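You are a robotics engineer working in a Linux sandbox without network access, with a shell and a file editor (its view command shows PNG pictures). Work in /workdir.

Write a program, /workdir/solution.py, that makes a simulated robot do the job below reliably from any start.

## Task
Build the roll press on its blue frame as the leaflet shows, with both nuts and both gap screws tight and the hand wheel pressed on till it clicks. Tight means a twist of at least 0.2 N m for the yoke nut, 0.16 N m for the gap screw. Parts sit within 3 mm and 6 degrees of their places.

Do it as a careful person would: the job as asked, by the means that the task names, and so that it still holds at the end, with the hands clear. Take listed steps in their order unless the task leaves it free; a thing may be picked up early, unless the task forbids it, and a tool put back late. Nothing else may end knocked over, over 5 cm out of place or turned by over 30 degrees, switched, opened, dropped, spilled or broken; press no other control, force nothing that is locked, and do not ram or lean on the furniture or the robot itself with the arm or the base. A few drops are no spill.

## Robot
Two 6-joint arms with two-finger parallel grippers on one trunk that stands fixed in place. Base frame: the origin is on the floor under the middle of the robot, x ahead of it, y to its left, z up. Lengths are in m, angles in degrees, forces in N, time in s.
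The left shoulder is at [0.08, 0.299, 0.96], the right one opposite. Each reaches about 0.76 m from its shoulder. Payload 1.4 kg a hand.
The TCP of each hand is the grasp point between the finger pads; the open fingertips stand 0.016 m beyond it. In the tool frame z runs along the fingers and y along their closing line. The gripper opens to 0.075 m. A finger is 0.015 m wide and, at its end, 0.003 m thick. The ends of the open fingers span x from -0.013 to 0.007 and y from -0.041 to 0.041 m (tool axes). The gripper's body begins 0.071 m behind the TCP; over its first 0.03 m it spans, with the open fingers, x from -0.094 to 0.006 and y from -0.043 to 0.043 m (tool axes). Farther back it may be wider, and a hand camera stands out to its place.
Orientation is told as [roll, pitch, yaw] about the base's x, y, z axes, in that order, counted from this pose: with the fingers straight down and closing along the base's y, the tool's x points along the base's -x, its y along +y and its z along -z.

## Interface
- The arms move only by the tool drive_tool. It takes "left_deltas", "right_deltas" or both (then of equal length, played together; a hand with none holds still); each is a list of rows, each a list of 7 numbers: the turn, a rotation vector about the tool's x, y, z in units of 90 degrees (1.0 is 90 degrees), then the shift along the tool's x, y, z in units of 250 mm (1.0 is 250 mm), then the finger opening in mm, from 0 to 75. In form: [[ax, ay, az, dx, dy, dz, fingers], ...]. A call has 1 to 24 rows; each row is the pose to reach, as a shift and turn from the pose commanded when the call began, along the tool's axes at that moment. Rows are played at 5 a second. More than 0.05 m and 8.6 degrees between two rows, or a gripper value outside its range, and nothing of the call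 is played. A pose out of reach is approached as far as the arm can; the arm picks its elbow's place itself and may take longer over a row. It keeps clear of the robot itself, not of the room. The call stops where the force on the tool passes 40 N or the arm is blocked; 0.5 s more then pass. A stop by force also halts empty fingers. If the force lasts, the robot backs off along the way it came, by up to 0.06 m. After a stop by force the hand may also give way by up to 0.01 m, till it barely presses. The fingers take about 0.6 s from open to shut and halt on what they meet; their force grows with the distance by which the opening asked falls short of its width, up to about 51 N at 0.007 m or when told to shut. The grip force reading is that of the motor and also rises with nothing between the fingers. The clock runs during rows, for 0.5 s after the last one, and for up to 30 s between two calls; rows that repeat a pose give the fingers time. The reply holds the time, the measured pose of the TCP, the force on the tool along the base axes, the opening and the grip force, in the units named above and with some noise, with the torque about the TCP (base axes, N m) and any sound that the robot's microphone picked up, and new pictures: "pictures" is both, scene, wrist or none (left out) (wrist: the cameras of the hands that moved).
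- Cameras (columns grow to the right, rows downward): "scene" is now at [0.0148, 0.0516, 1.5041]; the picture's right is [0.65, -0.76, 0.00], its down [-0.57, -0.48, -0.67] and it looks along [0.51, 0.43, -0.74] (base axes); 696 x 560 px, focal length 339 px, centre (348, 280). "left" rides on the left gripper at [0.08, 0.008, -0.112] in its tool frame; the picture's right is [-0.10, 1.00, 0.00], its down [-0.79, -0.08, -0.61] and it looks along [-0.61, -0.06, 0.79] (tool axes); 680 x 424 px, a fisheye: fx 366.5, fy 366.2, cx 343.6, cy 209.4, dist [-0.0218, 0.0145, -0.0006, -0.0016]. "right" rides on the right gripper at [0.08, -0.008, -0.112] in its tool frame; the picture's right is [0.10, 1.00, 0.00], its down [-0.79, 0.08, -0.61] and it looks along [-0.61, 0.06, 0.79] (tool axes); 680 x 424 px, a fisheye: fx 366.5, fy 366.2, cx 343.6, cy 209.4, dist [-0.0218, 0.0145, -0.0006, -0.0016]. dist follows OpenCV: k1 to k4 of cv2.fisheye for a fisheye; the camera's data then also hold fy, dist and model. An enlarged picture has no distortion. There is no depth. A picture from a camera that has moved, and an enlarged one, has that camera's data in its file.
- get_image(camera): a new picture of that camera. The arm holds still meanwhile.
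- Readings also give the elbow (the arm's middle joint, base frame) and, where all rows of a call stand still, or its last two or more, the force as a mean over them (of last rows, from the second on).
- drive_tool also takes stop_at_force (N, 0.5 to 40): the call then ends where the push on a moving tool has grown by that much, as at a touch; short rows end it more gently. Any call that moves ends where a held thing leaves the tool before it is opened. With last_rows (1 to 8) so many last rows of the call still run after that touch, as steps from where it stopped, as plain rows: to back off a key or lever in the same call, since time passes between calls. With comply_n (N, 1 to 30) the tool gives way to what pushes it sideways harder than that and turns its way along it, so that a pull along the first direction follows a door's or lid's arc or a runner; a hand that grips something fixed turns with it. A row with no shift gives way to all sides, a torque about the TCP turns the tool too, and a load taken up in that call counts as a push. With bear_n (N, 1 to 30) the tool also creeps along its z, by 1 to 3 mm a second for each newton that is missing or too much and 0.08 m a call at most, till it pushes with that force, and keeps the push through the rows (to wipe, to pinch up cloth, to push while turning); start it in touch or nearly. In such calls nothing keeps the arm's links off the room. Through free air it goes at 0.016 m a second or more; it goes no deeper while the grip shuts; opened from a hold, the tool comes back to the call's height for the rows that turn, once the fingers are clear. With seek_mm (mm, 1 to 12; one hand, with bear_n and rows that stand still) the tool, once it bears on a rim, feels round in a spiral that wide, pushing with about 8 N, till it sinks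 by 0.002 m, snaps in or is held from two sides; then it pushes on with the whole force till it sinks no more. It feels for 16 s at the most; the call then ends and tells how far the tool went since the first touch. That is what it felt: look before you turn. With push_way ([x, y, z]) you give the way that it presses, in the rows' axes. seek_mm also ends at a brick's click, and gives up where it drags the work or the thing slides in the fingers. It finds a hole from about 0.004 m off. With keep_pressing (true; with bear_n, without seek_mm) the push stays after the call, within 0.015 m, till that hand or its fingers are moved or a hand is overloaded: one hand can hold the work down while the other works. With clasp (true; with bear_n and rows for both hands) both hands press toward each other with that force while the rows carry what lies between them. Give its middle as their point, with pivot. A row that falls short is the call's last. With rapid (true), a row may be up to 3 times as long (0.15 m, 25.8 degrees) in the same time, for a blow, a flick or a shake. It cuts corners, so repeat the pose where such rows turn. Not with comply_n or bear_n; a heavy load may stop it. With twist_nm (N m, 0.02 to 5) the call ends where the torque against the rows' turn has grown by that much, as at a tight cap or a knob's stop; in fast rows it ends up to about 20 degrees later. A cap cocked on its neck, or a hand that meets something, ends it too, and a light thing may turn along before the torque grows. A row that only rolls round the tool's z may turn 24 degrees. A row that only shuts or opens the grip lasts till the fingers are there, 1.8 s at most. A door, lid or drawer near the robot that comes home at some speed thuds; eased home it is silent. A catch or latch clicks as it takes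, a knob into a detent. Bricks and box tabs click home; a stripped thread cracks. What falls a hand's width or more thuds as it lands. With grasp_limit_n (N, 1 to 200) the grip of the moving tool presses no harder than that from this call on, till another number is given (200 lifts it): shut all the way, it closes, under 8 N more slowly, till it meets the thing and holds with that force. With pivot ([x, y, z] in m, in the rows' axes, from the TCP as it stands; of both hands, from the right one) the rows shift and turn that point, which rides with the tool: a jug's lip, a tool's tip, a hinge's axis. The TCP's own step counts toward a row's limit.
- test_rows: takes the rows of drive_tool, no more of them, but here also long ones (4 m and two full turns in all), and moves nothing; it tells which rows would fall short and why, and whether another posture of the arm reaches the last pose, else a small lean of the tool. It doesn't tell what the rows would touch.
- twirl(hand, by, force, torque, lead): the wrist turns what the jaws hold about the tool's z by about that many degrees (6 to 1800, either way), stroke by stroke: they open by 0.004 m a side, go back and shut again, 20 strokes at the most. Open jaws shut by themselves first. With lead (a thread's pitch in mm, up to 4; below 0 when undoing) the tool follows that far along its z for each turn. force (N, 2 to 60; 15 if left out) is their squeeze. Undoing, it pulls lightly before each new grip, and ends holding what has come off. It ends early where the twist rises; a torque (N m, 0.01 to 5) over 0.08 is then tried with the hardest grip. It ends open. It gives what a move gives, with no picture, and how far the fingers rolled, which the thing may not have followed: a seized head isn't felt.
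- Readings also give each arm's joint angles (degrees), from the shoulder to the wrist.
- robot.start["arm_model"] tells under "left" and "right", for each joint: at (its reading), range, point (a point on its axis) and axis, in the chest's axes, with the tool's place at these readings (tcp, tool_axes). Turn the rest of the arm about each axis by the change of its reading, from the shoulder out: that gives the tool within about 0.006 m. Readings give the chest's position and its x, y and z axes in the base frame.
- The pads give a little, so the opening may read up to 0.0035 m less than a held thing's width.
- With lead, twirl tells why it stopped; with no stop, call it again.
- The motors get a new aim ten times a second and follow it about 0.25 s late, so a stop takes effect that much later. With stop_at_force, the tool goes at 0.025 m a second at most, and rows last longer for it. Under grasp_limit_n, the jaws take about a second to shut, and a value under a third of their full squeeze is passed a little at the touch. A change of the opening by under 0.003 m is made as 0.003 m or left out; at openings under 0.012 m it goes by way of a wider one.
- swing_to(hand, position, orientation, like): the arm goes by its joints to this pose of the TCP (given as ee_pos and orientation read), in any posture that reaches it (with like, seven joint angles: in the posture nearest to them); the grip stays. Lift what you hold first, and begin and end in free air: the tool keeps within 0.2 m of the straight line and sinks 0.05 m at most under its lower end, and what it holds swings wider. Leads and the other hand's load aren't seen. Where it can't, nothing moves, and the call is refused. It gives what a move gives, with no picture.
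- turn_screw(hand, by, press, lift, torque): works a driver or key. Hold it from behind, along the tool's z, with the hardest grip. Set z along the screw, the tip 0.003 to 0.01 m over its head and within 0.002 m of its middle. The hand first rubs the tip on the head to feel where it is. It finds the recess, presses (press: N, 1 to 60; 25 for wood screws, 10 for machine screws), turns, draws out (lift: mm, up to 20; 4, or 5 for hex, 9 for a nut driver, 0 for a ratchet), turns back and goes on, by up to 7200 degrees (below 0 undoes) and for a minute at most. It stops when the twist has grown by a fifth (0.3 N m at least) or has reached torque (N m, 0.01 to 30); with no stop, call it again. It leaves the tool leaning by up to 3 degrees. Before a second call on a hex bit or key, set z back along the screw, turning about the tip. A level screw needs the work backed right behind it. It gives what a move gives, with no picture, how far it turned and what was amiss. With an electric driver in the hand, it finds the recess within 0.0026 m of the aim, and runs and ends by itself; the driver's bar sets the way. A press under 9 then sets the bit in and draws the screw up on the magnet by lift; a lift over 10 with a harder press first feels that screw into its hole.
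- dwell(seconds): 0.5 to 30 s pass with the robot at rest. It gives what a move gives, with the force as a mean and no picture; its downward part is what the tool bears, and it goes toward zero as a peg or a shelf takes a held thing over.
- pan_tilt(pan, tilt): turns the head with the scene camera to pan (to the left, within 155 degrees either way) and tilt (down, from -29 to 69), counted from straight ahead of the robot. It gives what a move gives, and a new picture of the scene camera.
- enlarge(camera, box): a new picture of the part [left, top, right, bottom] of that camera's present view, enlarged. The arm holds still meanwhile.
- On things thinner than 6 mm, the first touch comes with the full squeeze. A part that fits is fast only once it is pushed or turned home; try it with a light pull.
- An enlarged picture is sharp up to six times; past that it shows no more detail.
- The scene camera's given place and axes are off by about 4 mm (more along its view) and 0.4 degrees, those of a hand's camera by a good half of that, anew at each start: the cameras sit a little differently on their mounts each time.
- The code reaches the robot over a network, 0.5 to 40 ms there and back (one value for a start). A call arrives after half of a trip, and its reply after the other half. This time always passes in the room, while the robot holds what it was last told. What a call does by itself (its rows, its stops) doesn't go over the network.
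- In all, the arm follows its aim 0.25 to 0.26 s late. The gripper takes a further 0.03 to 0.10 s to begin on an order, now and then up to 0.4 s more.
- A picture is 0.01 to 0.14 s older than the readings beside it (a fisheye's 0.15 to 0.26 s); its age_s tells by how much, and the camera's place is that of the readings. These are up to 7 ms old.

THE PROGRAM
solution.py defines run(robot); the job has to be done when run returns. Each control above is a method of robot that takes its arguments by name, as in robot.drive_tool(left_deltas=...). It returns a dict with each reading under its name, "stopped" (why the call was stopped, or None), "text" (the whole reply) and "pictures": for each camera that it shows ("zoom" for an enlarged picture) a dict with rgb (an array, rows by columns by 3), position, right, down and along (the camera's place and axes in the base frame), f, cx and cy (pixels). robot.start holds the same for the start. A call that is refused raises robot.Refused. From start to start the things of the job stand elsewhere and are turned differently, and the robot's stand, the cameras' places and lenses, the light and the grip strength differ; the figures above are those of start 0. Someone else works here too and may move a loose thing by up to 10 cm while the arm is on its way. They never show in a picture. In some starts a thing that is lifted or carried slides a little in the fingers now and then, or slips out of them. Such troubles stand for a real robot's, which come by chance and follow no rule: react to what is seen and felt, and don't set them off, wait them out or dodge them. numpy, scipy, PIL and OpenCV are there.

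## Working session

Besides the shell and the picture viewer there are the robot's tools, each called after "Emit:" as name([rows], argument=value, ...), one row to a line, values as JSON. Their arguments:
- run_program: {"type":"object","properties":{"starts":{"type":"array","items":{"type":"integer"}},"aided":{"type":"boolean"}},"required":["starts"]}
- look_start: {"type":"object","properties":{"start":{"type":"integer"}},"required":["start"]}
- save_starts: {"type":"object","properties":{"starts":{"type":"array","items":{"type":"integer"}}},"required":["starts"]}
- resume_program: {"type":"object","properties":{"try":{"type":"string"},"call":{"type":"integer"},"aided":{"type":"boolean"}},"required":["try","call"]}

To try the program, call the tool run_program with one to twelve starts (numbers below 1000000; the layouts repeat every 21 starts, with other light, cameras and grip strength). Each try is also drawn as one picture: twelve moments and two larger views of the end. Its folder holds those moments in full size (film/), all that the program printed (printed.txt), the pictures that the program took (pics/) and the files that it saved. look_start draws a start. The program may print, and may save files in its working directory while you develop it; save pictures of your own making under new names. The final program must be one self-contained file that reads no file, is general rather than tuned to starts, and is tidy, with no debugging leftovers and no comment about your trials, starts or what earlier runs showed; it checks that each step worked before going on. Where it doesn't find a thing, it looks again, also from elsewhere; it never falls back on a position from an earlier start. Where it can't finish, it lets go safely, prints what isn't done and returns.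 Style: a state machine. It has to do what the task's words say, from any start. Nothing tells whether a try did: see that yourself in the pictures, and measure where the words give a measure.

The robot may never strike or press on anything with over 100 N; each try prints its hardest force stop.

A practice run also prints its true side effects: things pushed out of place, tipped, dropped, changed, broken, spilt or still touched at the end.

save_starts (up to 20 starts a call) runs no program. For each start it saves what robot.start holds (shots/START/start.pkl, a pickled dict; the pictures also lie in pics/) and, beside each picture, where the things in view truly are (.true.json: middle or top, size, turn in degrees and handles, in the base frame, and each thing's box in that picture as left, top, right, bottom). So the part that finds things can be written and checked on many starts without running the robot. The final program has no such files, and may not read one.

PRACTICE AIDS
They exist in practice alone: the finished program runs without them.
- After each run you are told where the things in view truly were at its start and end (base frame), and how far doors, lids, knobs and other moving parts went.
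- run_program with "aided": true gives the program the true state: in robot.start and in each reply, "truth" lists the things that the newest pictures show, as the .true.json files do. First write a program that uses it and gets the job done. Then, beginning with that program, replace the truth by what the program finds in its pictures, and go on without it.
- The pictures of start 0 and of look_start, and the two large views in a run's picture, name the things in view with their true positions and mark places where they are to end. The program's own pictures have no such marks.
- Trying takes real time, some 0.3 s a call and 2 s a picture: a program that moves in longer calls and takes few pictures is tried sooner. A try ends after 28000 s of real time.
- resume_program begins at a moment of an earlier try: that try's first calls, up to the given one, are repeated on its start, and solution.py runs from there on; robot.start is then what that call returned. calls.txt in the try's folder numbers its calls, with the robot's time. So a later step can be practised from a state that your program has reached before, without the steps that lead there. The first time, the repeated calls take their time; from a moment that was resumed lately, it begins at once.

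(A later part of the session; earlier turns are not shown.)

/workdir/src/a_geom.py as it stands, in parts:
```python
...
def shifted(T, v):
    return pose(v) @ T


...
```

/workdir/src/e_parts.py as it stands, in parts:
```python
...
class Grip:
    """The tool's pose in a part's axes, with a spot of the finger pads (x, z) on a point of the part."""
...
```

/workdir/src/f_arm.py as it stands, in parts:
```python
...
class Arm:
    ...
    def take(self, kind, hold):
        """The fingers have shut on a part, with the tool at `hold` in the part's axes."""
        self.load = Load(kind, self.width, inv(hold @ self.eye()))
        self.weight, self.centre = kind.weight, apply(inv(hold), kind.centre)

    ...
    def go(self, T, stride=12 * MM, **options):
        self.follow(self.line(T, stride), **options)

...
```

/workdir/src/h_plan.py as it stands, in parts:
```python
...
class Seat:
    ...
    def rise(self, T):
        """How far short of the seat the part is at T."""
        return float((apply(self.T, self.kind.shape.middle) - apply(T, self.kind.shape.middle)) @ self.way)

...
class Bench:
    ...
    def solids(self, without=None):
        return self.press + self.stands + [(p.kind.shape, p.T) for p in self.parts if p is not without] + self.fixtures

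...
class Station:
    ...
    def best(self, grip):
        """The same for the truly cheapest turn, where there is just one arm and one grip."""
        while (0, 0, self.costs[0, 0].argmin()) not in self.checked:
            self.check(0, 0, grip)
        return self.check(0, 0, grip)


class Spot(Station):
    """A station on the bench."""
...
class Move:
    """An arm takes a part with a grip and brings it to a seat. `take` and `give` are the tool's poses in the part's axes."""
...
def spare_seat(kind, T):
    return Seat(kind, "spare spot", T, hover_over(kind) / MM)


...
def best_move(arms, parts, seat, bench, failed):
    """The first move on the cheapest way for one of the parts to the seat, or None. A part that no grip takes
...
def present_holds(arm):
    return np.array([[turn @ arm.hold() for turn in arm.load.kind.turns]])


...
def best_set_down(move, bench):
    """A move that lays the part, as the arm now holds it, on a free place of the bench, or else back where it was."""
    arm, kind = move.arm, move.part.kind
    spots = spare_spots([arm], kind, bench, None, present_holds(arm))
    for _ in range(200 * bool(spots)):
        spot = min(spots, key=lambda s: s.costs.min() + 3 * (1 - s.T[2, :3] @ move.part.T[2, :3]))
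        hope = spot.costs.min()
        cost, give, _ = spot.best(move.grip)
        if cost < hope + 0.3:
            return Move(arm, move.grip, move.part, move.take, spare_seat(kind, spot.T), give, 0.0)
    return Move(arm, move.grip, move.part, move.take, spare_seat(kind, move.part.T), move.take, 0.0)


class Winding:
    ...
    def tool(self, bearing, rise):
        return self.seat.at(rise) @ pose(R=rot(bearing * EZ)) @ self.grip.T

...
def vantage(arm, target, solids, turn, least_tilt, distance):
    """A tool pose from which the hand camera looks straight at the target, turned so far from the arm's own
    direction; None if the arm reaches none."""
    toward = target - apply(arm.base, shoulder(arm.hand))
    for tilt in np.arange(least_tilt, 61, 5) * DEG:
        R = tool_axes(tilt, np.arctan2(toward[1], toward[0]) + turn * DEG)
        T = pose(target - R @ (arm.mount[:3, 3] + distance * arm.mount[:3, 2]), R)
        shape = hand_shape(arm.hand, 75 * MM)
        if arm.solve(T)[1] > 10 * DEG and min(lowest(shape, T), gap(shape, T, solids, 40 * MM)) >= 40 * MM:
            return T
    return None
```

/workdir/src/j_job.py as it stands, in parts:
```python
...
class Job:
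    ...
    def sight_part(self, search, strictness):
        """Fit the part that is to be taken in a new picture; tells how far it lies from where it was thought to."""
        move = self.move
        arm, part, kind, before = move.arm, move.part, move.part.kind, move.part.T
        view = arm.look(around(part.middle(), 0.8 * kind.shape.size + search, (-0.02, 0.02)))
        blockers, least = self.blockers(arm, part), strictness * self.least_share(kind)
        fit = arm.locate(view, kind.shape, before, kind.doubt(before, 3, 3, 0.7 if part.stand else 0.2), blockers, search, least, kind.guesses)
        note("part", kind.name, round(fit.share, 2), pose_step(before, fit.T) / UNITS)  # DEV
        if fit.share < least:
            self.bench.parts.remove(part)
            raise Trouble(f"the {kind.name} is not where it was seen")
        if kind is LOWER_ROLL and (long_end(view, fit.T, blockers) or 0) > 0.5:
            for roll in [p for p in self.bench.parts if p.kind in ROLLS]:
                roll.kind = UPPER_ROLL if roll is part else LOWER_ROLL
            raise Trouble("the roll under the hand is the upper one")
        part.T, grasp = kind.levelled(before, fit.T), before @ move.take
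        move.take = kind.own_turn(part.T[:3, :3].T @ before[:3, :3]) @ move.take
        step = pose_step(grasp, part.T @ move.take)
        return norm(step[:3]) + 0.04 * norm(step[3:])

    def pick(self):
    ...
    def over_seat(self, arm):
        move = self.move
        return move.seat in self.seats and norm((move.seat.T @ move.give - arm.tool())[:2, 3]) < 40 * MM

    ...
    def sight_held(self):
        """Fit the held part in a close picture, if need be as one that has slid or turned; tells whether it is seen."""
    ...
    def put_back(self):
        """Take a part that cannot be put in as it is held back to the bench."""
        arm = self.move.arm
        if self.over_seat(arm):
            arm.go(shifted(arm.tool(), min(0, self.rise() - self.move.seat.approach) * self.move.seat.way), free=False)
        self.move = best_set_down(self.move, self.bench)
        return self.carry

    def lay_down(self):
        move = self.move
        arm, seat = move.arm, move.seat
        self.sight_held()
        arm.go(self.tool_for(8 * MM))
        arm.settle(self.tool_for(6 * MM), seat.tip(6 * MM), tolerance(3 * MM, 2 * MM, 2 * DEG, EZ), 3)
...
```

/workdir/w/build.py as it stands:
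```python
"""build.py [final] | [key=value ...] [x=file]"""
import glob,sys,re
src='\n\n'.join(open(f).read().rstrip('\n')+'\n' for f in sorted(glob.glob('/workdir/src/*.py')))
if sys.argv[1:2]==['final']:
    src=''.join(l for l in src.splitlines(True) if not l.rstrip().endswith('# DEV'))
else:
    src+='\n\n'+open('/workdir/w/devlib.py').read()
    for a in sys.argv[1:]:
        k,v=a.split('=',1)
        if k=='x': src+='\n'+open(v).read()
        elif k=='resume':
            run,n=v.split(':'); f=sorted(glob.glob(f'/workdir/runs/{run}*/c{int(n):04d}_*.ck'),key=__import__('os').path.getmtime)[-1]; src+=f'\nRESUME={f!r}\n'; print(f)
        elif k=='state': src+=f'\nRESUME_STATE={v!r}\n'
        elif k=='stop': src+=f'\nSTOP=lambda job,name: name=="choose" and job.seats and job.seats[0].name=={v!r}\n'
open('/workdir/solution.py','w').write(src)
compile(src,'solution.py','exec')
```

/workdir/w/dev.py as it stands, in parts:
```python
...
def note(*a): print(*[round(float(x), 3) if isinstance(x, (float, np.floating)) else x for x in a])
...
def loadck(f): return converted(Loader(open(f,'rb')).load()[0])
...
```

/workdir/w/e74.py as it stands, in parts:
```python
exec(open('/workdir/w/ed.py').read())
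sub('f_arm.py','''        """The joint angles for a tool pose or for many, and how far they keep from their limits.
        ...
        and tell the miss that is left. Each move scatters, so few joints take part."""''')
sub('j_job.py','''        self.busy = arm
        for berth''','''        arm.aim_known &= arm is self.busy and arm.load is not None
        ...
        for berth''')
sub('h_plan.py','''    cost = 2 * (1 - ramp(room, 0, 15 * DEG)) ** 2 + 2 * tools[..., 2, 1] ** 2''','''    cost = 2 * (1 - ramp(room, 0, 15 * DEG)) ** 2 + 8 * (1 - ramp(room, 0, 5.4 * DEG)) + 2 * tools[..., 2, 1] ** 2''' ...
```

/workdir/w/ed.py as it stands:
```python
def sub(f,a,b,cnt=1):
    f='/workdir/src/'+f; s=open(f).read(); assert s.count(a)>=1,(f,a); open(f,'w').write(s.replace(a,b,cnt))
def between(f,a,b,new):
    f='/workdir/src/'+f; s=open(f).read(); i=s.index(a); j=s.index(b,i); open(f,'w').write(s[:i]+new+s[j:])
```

```bash
cd /workdir && export OMP_NUM_THREADS=1 && cat w/k.py | head -20; python3 w/k.py 3 1 043_start216:394,400,401,402,406,435 | tail -3
```

```text
"""k.py cols scale RUN:n,n ...  -> draws kept fits (prior in red, fit in green)"""
exec(open('/workdir/w/dev.py').read())
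cols,scale=int(sys.argv[1]),float(sys.argv[2]); ims=[]; names=[]
for a in sys.argv[3:]:
    run,ns=a.split(':')
    for n in ns.split(','):
        for f in sorted(glob.glob(f'/workdir/runs/{run}/k{int(n):04d}_*.pkl')):
            shape,T,info,v,bl,search,fit=loadkept(f)
            im=(255*(v.rgb/255)**.8).astype(np.uint8)[:,:,::-1].copy()
            for P,col in ((T,(0,0,255)),(fit.T,(0,255,0))):
                for q in seen_edges(shape,P,v,bl)[1]: cv2.circle(im,(int(q[0]*16),int(q[1]*16)),14,col,-1,cv2.LINE_AA,4)
            im=cv2.resize(im[::-1,::-1] if v.told[2,3]<1.4 else im,None,fx=scale*600/im.shape[0],fy=scale*600/im.shape[0],interpolation=cv2.INTER_AREA)
            cv2.putText(im,f"{run[-3:]} {os.path.basename(f)[1:-4]} {fit.share:.2f}",(3,14),0,.5,(0,255,255),1); ims.append(im)
h=max(i.shape[0] for i in ims); w=max(i.shape[1] for i in ims)
ims=[cv2.copyMakeBorder(i,0,h-i.shape[0],0,w-i.shape[1],0) for i in ims]; ims+=[ims[0]*0]*(-len(ims)%cols)
cv2.imwrite('/workdir/w/m1.png',np.vstack([np.hstack(ims[i:i+cols]) for i in range(0,len(ims),cols)]))
```

View /workdir/w/m1.png

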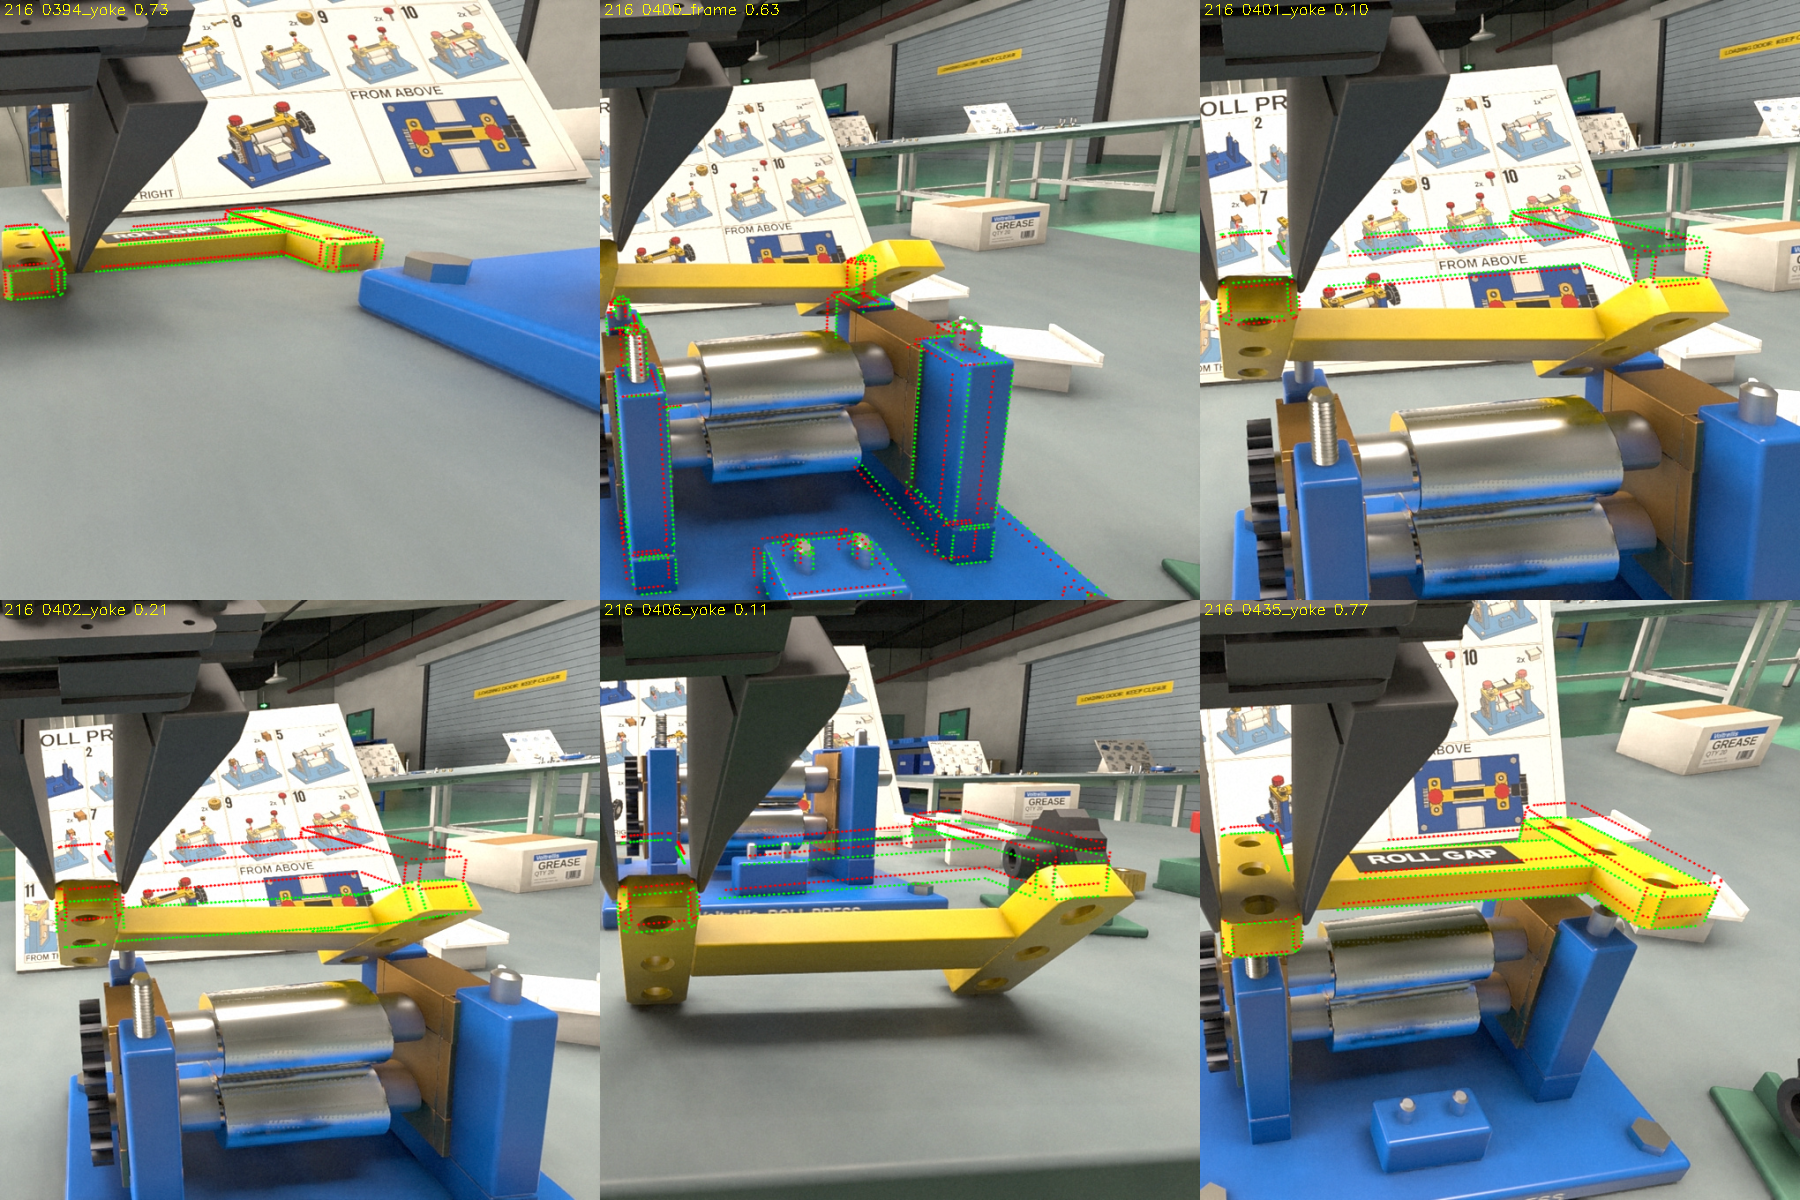

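```bash
cd /workdir && cat src/e_parts.py; for r in runs/043_* runs/038_*; do awk -v r=${r: -3} '/ plan yoke/{p=$0; sub(/.*\[\(/,"",p); f=1} f&&/held/{h=$0; sub(/.*held/,"",h); print r, p, h; f=0}' $r/notes.txt; done | cut -c1-150
```

```text
# ---------------------------------------------------------------- kinds of parts

class Rest:
    """A way in which a part lies: its pose over the origin, the turn after which it looks the same again, its stand,
    and whether parts are laid out so."""

    def __init__(self, T, period, stand, usual):
        self.T, self.period, self.stand, self.usual = T, period, stand, usual


class Grip:
    """The tool's pose in a part's axes, with a spot of the finger pads (x, z) on a point of the part."""

    def __init__(self, point, bearing, tilt, width, cost=0.0, pad=(0, 8), play=6):
        self.pad, self.width, self.cost = np.array([pad[0], 0, pad[1]]) * MM, width * MM, cost
        self.T = pose(np.array(point) * MM, tool_axes(tilt * DEG, bearing * DEG)) @ pose(-self.pad)
        self.wide, self.loose = min(width + 14, 75) * MM, (width + play) * MM


class Kind:
    """A kind of part. A half turn about each of `flips`, or any turn about `axle`, leaves it as it is; its rim has
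    so many `lobes`. It can lie with any of `ups` pointing up, or so high on a stand. A fit is sure from the share `sure`."""

    def __init__(self, name, shape, weight, grips, ups, sure, flips=(), axle=None, lobes=1, stand=None, centre=None):
        self.name, self.shape, self.weight, self.grips, self.sure = name, shape, weight, grips, sure
        self.axle, self.centre = axle, shape.middle if centre is None else centre
        self.spin = np.zeros(6) if axle is None else np.r_[0, 0, 0, axle]
        self.turns = [np.eye(4)] + [turned(np.eye(4), shape.middle, np.pi * axis) for axis in flips]
        if axle is not None:
            self.turns = [pose(R=rot(a * DEG * axle)) for a in range(0, 360, 6)]
        spins = [pose(R=rot(a * 120 * DEG / lobes * axle)) for a in (-1, 1) if lobes > 1]
        slides = [pose(a * MM * axle) @ spin for a in (-3, 3) for spin in [np.eye(4)] + spins if lobes == TEETH]
        self.spins, self.guesses = spins, spins + slides
        self.holds = np.array([[turn @ grip.T for turn in self.turns] for grip in grips])
        self.rests = [self.lying(unit(up), stand is None and abs(up[2]) == 1) for up in ups]
        if stand is not None:
            self.rests.insert(0, Rest(pose(stand[1] * MM * EZ), self.lying(EZ, True).period, stand[0], True))

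    def lying(self, up, usual):
        R = rot(np.arccos(up[2]) * unit(np.cross(up, EZ) + 1e-9 * EY))
        T = pose(R=R) @ pose(-self.shape.middle)
        same = sum(up @ turn[:3, :3] @ up > 0.9999 for turn in self.turns)
        return Rest(shifted(T, -lowest(self.shape, T) * EZ), 2 * np.pi / same, None, usual)

    def own_turn(self, R):
        """The turn nearest to R that leaves the part as it is."""
        if self.axle is None:
            return max(self.turns, key=lambda turn: np.trace(turn[:3, :3].T @ R))
        u = np.roll(self.axle, 1)
        v = np.cross(self.axle, u)
        return pose(R=rot(self.axle * np.arctan2(v @ R @ u - u @ R @ v, u @ R @ u + v @ R @ v)))

    def freedoms(self, T):
        """The steps that the part can make as it lies, as columns: two shifts, a turn on the bench, and its spin."""
        up, none = T[2, :3], np.zeros(3)
        return np.array([np.r_[T[0, :3], none], np.r_[T[1, :3], none], np.r_[np.cross(self.shape.middle, up), up], self.spin]).T

    def doubt(self, T, shift_mm, turn_deg, height_mm=0.2):
        """The covariance of the pose of a part that lies about at T."""
        F = self.freedoms(T) * (shift_mm * MM, shift_mm * MM, turn_deg * DEG, 8 * DEG)
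        return F @ F.T + np.linalg.inv(spread(height_mm, 0.2 + 0.3 * height_mm))

    def levelled(self, T, fitted):
        """The pose nearest to `fitted` in which the part lies as it does at T."""
        for _ in range(2):
            F = self.freedoms(T)
            units = np.r_[1, 1, 1, [self.shape.size] * 3]
            x, y, turn, spin = np.linalg.lstsq(F * units[:, None], pose_step(T, fitted) * units, rcond=1e-4)[0]
            T = shifted(turned(T, apply(T, self.shape.middle), turn * EZ), (x, y, 0)) @ pose(R=rot(spin * F[3:, 3]))
        return T


def pinches(bearing, width, middle, spots, step=5, **options):
    """Grips from all round the closing line on the spots (x, y, z, cost), each from its own side of the part's middle."""
    return [Grip(spot[:3], bearing, tilt, width, spot[3], **options) for spot in spots for tilt in range(-180, 180, step)
            if np.subtract(spot[:3], middle) @ tool_axes(tilt * DEG, bearing * DEG)[:, 2] < 3]


def bearing_grips(high, faces):
    """On the side faces near a face that is given as (height, way into the part); or on the ends of a flange."""
    spots = [(0, 5, 0)] + [(i * x, depth, cost) for x, depth, cost in ((6, 4.5, 0.2), (11, 3.5, 0.6), (9, 0, 1)) for i in (-1, 1)]
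    sides = [(x, 0, z + way * depth, cost) for z, way in faces for x, depth, cost in spots]
    flanges = [(0, y, z + way * 5, MAKESHIFT) for z, way in faces for y in (-9, 9)]
    return pinches(0, 25, (0, 0, high / 2), sides) + pinches(90, 39.4, (0, 0, high / 2), flanges)


def roll_kind(name, long_end, weight, centre):
    grips = [Grip((0, 8, 0), bearing, tilt, 32.8, abs(tilt) / 60, (-3, 4)) for bearing in (-90, 90) for tilt in range(-10, 41, 10)]
    return Kind(name, roll_shape(long_end), weight, grips, [(0, -0.015, 1)], 0.35, (), EY, TEETH, (RACK, 31), centre * MM * EY)


def yoke_grips():
    tilts = range(-20, 71, 5)
    bar = [Grip((0, y, 12), bearing, tilt, 24.2, abs(y) / 15) for y in (0, -18, 18) for bearing in (-90, 90) for tilt in tilts]
    return bar + [Grip((x, y, 12), bearing, tilt, 24, 1.5) for x in (-26, 26) for y in (-66, 66) for bearing in (0, 180) for tilt in tilts]


def table_grips():
    """On the rails, the tray's ends or the foot. The grips on a far corner of the rails reach down behind the yoke."""
    rails = [(0, 0, 32, 0)] + [(i * x, 0, z, cost) for x, z, cost in ((9, 33, 0.3), (16, 35, 1)) for i in (-1, 1)]
    corner = [Grip((20.9, 0, 36.8), 0, tilt, 54, 1.5 + 7 * max(0, tilt - 51), (2.3, 11), 3.2) for tilt in np.r_[36:52, 51.5, 52, 52.5]]
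    ends = pinches(90, 41.8, (0, 0, 20), [(0, y, 32, 1.5) for y in (0, -18, 18)])
    foot = [g for bearing, width in ((0, 40), (90, 20)) for g in pinches(bearing, width, (0, 0, 20), [(0, 0, 6, MAKESHIFT)])]
    return pinches(0, 54, (0, 0, 20), rails) + corner + ends + foot


MAKESHIFT = 2.0  # a grip that costs just this much serves only to lay a part down differently
HALF = Kind("half bearing", bearing_shape(HALF_HIGH, False), 1.0, bearing_grips(HALF_HIGH, [(HALF_HIGH, -1), (0, 1)]),
            [EZ, -EZ, EX, EY], 0.55, [EZ])
DOUBLE = Kind("double bearing", bearing_shape(DOUBLE_HIGH, True), 2.0, bearing_grips(DOUBLE_HIGH, [(DOUBLE_HIGH, -1)]),
              [EZ, EX, EY], 0.55, [EX, EY, EZ])
LOWER_ROLL, UPPER_ROLL = roll_kind("lower roll", False, 6.7, 9), roll_kind("upper roll", True, 6.9, 6)
YOKE = Kind("yoke", add_yoke(Shape(1.8), 0).done(), 5.3, yoke_grips(), [EZ], 0.5)
NUT = Kind("yoke nut", nut_shape(), 0.5, pinches(0, 23.2, (0, 0, 10.5), [(0, 0, 13.5, 0), (0, 0, 8, 0.5)], pad=(1, 10)),
           [EZ, -EZ, EX], 0.42, (), EZ)
SCREW = Kind("gap screw", screw_shape(), 0.5, pinches(0, 30.2, (0, 0, 44), [(0, 0, 46, 0), (0, 0, 40, 1)]),
             [(1, 0, 0.3), EX, -EZ], 0.42, (), EZ, 12, (SCREW_BLOCK, 4))
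TABLE = Kind("feed table", table_shape(), 0.5, table_grips(), [EZ, -EZ, (1, 0, 0.392), (0, 1, 0.252)], 0.4, [EZ])
WHEEL = Kind("hand wheel", wheel_shape(), 0.5, pinches(90, 60.8, (0, 10, 0), [(0, 7, 0, 0), (0, 16, 0, 1)], 10, pad=(-3, 4)),
             [EY, -EY, EZ, (0, -1, 0.98)], 0.45, (), EY, 14, (CRADLE, 36))
KINDS = [HALF, DOUBLE, LOWER_ROLL, UPPER_ROLL, YOKE, NUT, SCREW, TABLE, WHEEL]
ROLLS, THREADED = (LOWER_ROLL, UPPER_ROLL), (NUT, SCREW)
212 'l', 161)], 0) [ 0.41 -0.1  -0.91] [ 0.42  0.   -0.91] 0.0  0.76 181 [-0.06  0.17 -0.55  0.68  0.28 -0.03]
213 'l', 163)], 0) [ 0.57 -0.07 -0.82] [ 0.57  0.   -0.82] 0.0  0.79 192 [ 1.23  0.3  -2.08  1.15  0.32  0.11]
214 'l', 164)], 0) [ 0.64  0.1  -0.77] [ 0.64  0.   -0.77] 0.0  0.73 179 [ 0.16 -0.26 -0.69  0.38 -0.22 -0.18]
215 'l', 165)], 0) [ 0.7  -0.07 -0.71] [ 0.71  0.   -0.71] 0.0  0.69 163 [ 0.23  0.41 -2.67  1.65  0.97  0.03]
216 'l', 164)], 0) [ 0.64 -0.02 -0.77] [ 0.64  0.   -0.77] 0.0  0.1 23 [ 0.42  0.56  1.29 -0.09  0.18  0.05]
216 'l', 161)], 0) [ 0.42  0.   -0.91] [ 0.42  0.   -0.91] 0.0  0.77 188 [-0.4   0.36 -3.58  1.43  2.12 -0.07]
217 'l', 164)], 0) [ 0.64 -0.02 -0.77] [ 0.64  0.   -0.77] 0.0  0.75 184 [ 0.    0.22 -0.62  0.68 -0.14  0.06]
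219 'l', 162)], 0) [ 0.48  0.13 -0.87] [ 0.5   0.   -0.87] 0.0  0.85 202 [ 0.54  0.25 -1.28  1.1  -0.02  0.14]
220 'l', 161)], 0) [ 0.39  0.15 -0.91] [ 0.42  0.   -0.91] 0.0  0.78 197 [-0.12 -0.3  -0.52  0.4  -0.16 -0.19]
221 'l', 162)], 0) [ 0.5   0.07 -0.87] [ 0.5   0.   -0.87] 0.0  0.79 192 [-0.17  0.44 -1.98  1.26  0.2  -0.08]
227 'l', 164)], 0) [ 0.6  -0.22 -0.77] [ 0.64  0.   -0.77] 0.0  0.73 176 [-0.41 -0.36 -0.23  0.6  -0.28 -0.06]
231 'l', 6)], 0) [ 0.01 -0.17 -0.98] [ 0.   -0.17 -0.98] 0.0  0.73 124 [ 0.57  0.78  1.45  0.43 -0.25  0.09]
201 'l', 162)], 0) [ 0.5   0.01 -0.87] [ 0.5   0.   -0.87] 0.0  0.84 [ 0.42  0.39 -1.63  1.1  -0.1   0.06]
202 'l', 162)], 0) [ 0.5  -0.06 -0.87] [ 0.5   0.   -0.87] 0.0  0.82 [ 0.44  0.13 -1.74  1.1   0.2  -0.04]
203 'l', 162)], 0) [ 0.47  0.16 -0.87] [ 0.5   0.   -0.87] 0.0  0.69 [ 0.03  0.32 -0.87  0.96 -0.06 -0.08]
204 'l', 162)], 0) [ 0.46 -0.19 -0.87] [ 0.5   0.   -0.87] 0.0  0.72 [-0.44  0.25 -0.67  0.52  0.23  0.05]
205 'l', 161)], 0) [ 0.42  0.07 -0.91] [ 0.42  0.   -0.91] 0.0  0.79 [-0.23  0.33 -2.81  0.85  3.26 -0.13]
206 'l', 164)], 0) [ 0.6  -0.22 -0.77] [ 0.64  0.   -0.77] 0.0  0.72 [-0.09 -0.33 -0.45  0.74 -0.29 -0.01]
207 'l', 162)], 0) [ 0.49  0.09 -0.87] [ 0.5   0.   -0.87] 0.0  0.85 [-0.41  0.2  -1.54  0.58 -0.2  -0.06]
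208 'l', 161)], 0) [ 0.39  0.16 -0.91] [ 0.42  0.   -0.91] 0.0  0.69 [ 0.82  0.44 -1.6   0.72 -0.39  0.04]
209 'l', 162)], 0) [ 0.5  -0.05 -0.87] [ 0.5   0.   -0.87] 0.0  thing left the tool; the commanded pose is now the measured one
209 'l', 163)], 0) [ 0.57 -0.07 -0.82] [ 0.57  0.   -0.82] 0.0  0.85 [-0.79  0.43 -1.62  0.86  0.67  0.01]
210 'l', 6)], 0) [ 0.01 -0.17 -0.98] [ 0.   -0.17 -0.98] 0.0  0.72 [ 0.75 -0.02  1.69  0.52 -0.28 -0.02]
211 'l', 162)], 0) [ 0.49 -0.09 -0.87] [ 0.5   0.   -0.87] 0.0  0.78 [ 0.29  0.65 -1.54  1.23  0.02  0.12]
```

```bash
cd /workdir && sed -n 644,700p runs/043_start231/notes.txt | cut -c1-160 | grep -v "locate\|settled"
```

```text
[914 1796s] == choose hand wheel
[914 1796s] plan hand wheel hand  (0.2, [('l', 1)], 0) [ 0.07 -0.16 -0.98] [ 0.   -0.17 -0.98] 0.0
[914 1796s] == pick hand wheel
[918 1805s] part hand wheel 0.86 [ 0.58 -0.74 -0.44  0.11 -0.22  0.89]
[921 1809s] part hand wheel 0.77 [-1.34 -0.26  0.02  0.04  0.09 -0.2 ]
[925 1814s] width 59.6 60.8
[926 1816s] == carry hand wheel
[929 1821s] TROUBLE the hand wheel is not seen in the fingers
[929 1821s] == recover hand wheel
[929 1821s] == put_back hand wheel
[930 1823s] == carry hand wheel
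[931 1828s] == lay_down hand wheel
[933 1829s] held 0.87 152 [ 0.18  0.3  -0.2  -0.02 -0.39  0.34]
[937 1836s] == choose hand wheel
[937 1836s] plan hand wheel hand  (0.9, [('l', 0)], 16) [ 0.31 -0.   -0.95] [ 0. -0. -1.] 0.0
[937 1836s] == pick hand wheel
[940 1839s] part hand wheel 0.76 [  9.33   0.46   0.04  -0.04 -11.31   0.33]
[944 1845s] part hand wheel 0.83 [ 0.6   0.12 -0.09 -0.03 -0.04  0.03]
[946 1848s] width 59.8 60.8
[947 1850s] == carry hand wheel
[950 1856s]   poor frame 0.245
[952 1856s] held 0.84 106 [ 0.05  0.35  0.25 -0.07  0.07 -0.12]
[953 1858s] == insert hand wheel
[976 1879s] dive [  0.29 -17.71  -0.03   0.41  -0.     0.88] 2.79 [-0.36  0.29 -1.16]
[979 1882s] held 0.76 85 [ 0.02 -0.04 -0.02  0.01 -0.04  0.05]
[980 1882s]   poor frame 0.289
[996 1898s]   poor frame 0.254
[1004 1904s] dive [ -1.88 -19.61   0.52   0.3    0.     0.73] 0.887 [-0.99 -0.23 -1.07]
```

```bash
cd /workdir && export OMP_NUM_THREADS=1; sed -n 700,760p runs/043_start231/notes.txt | cut -c1-160 | grep -v "locate\|settled"; sed -n '/^\[953/,/^\[976/p' runs/043_start231/notes.txt | cut -c1-120; python3 w/k.py 3 0.8 043_start231:929,950,951,952,976,979
```

```text
[1028 1927s] dive [ -2.79 -19.74  -0.34   0.69  -0.     1.14] 0.755 [-1.38  0.64 -1.03]
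[1048 1946s] dive [  0.78 -18.06   1.79   0.82   0.     1.22] 2.436 [-0.03 -0.92 -1.42]
[1051 1949s] held 0.73 85 [ 0.   -0.13 -0.06 -0.02 -0.07  0.05]
[1059 1955s] dive [ 1.32 -9.44 -0.46  1.68 -0.    1.3 ] 11.05 [-0.35  1.2  -3.43]
[1059 1955s] == press_on hand wheel
[1060 1957s] push 3 [ 1.   -0.33  0.3   0.01 -0.    0.14] [ 1.03 -7.13 -0.78] 59.8
[1061 1958s] push 8 [-1.07  1.11  0.09  0.16  0.   -0.35] [  2.43 -10.76  -0.98] 59.8
[1062 1960s] push 20 [-0.39  4.83 -0.83  0.84  0.    0.29] [ -0.81 -16.29  -0.37] 59.8
[1063 1961s] HEARD snap
[1063 1961s] push 26 [-1.09  6.56  0.08  1.25 -0.    0.22] [  2.01 -19.54  -2.3 ] 59.8
[1064 1963s] == release hand wheel
[1066 1966s] == complete hand wheel
[1066 1966s] == choose 
[1066 1966s] == finish 
[953 1858s]   settled 1 0.86 [ 1.26  0.46  0.22  0.03 -0.12 -0.  ]
[953 1858s] == insert hand wheel
[956 1860s]   locate 0.69 [ 0.57  0.95 -0.14 -0.    0.    0.1 ] chi 0.7
[962 1867s]   settled 6 1.47 [-1.    0.31 -0.12  0.21 -0.93 -0.05]
[964 1868s]   locate 0.62 [-0.18 -0.11 -0.74 -0.01  0.11 -0.02] chi 0.5
[968 1873s]   settled 4 0.96 [ 0.48 -0.78  0.33  0.2  -1.36 -0.11]
[970 1874s]   locate 0.54 [ 0.06  0.35  0.12 -0.01  0.02  0.04] chi 0.7
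[971 1876s]   settled 1 0.49 [ 0.04 -0.9   0.18  0.05 -1.14 -0.1 ]
[973 1877s]   locate 0.68 [ 0.03  0.27 -0.05 -0.01  0.05  0.03] chi 0.7
[976 1879s]   locate 0.52 [-0.23  0.99 -0.04 -0.04  0.04  0.12] chi 3.0
```

View /workdir/w/m1.png

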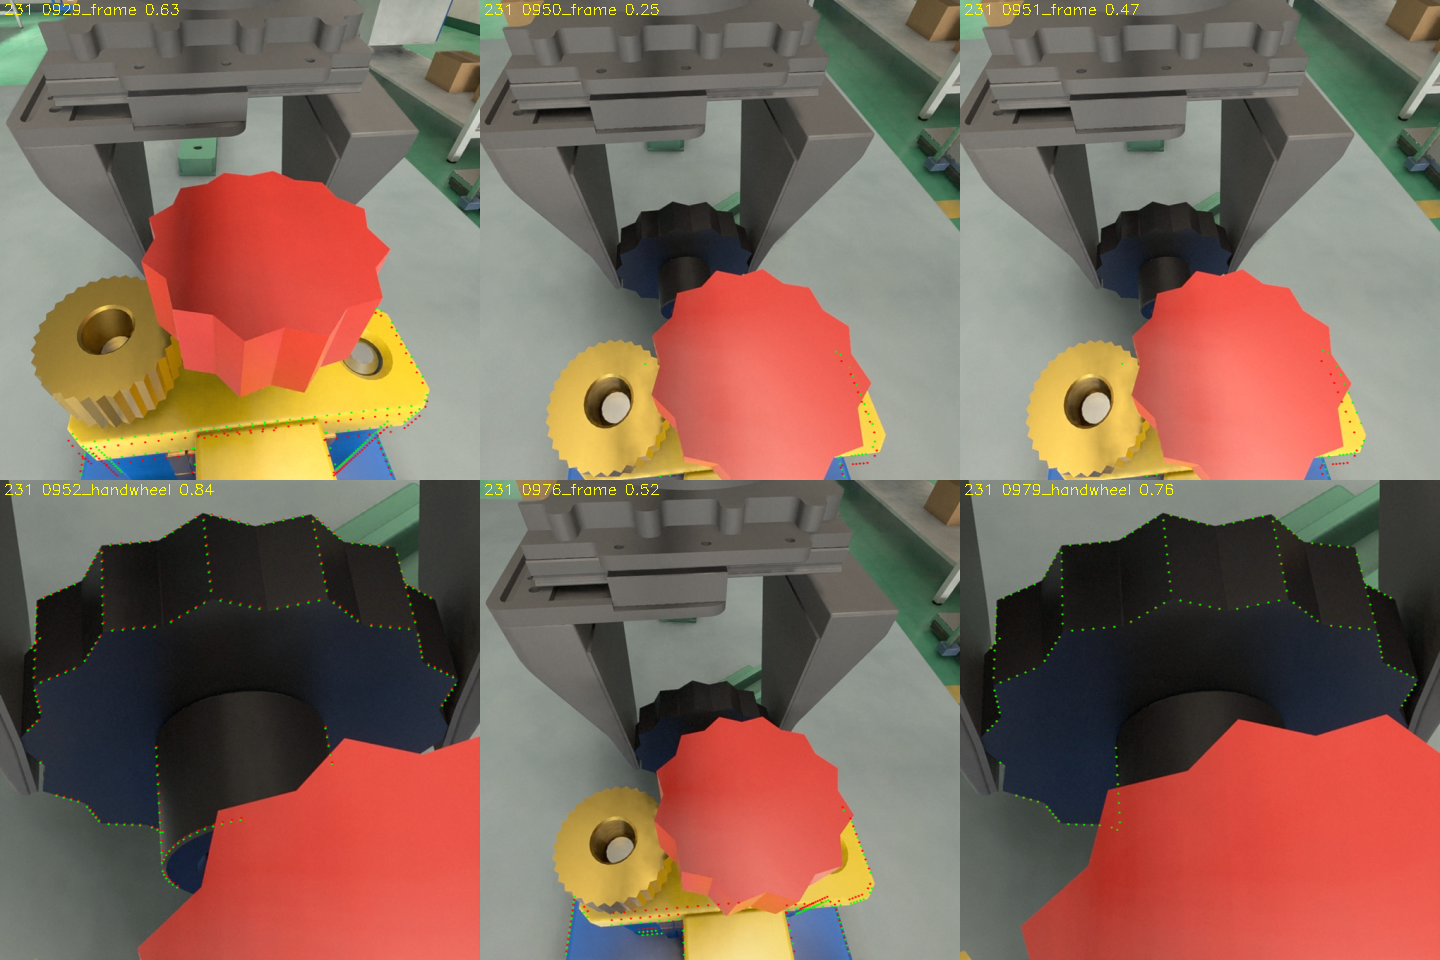

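```bash
cd /workdir && export OMP_NUM_THREADS=1 && cat > w/e75.py <<'E'
exec(open('/workdir/w/ed.py').read())
sub('e_parts.py','Grip((x, y, 12), bearing, tilt, 24, 1.5)','Grip((x, y, 11), bearing, tilt, 24, 1.5)')
sub('j_job.py','''        arm = self.move.arm
        if self.over_seat(arm):
            arm.go(shifted(arm.tool(), min(0, self.rise() - self.move.seat.approach) * self.move.seat.way), free=False)
        self.move = best_set_down(self.move, self.bench)
        return self.carry

    def lay_down(self):
        move = self.move
        arm, seat = move.arm, move.seat
        self.sight_held()
''','''        move = self.move
        arm, part = move.arm, move.part
        if self.over_seat(arm):
            arm.go(shifted(arm.tool(), min(0, self.rise() - move.seat.approach) * move.seat.way), free=False)
        self.move = best_set_down(move, self.bench)
        if self.move is None:
            arm.take(part.kind, move.take)
            self.move = Move(arm, move.grip, part, move.take, spare_seat(part.kind, part.T), move.take, 0.0)
        return self.carry

    def lay_down(self):
        """Set the part on the bench. One that has turned too far in the fingers is left to right itself there."""
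        move = self.move
        arm, seat, seen = move.arm, move.seat, move.arm.load.seen
        self.sight_held()
        if Spot([arm], seat.kind, seat.T, self.bench.solids(), present_holds(arm)).best(move.grip)[0] == np.inf:
            arm.load.seen = seen
''')
sub('h_plan.py','''on a free place of the bench, or else back where it was."""''','''on a free place of the bench; None if there is none."""''')
sub('h_plan.py','''    return Move(arm, move.grip, move.part, move.take, spare_seat(kind, move.part.T), move.take, 0.0)
''','''    return None
''')
E
python3 w/e75.py && cat > w/t85.py <<'E'
exec(open('/workdir/w/dev.py').read())
import time
for r in sorted(glob.glob('runs/043_*')):
    txt=open(r+'/notes.txt').read().splitlines()
    l=[x for x in txt if x.endswith('== choose yoke')]
    if not l: continue
    job=loadck(f"{r}/c{int(l[0][1:].split()[0]):04d}_choose.ck"); seat=job.seats[0]; t0=time.time()
    m=best_move(job.arms,[p for p in job.bench.parts if p.kind is seat.kind],seat,job.bench,[])
    print(r[-3:],m and m.note[:2],end='; ')
# lay_down guard and set down on old checkpoints
for f in glob.glob('runs/043_start2[13][126]/c*_lay_down.ck')[:8]:
    job=loadck(f); m=job.move; t0=time.time()
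    print(f[-28:],m.seat.kind.name,Spot([m.arm],m.seat.kind,m.seat.T,job.bench.solids(),present_holds(m.arm)).best(m.grip)[0],best_set_down(m,job.bench) is not None,round(time.time()-t0,1))
E
python3 w/t85.py
```

```text
212 (2.4, [('l', 161)]); 213 (3.0, [('l', 163)]); 214 (3.5, [('l', 164)]); 215 (4.1, [('l', 165)]); 216 (3.1, [('l', 163)]); 217 (3.5, [('l', 164)]); 219 (2.6, [('l', 161)]); 220 (2.4, [('l', 161)]); 221 (2.7, [('l', 162)]); 227 (3.5, [('l', 164)]); 231 (0.1, [('l', 6)]); 3_start216/c0405_lay_down.ck yoke 1.0087631 True 0.2
3_start216/c0952_lay_down.ck feed table 0.4900533 True 0.1
3_start231/c0877_lay_down.ck feed table 0.48853448 True 0.1
3_start231/c0062_lay_down.ck half bearing 0.5835881 True 0.1
3_start231/c0931_lay_down.ck hand wheel 0.0075624124 True 0.1
```

```bash
cd /workdir && python3 w/build.py
```

```text
(no output)
```

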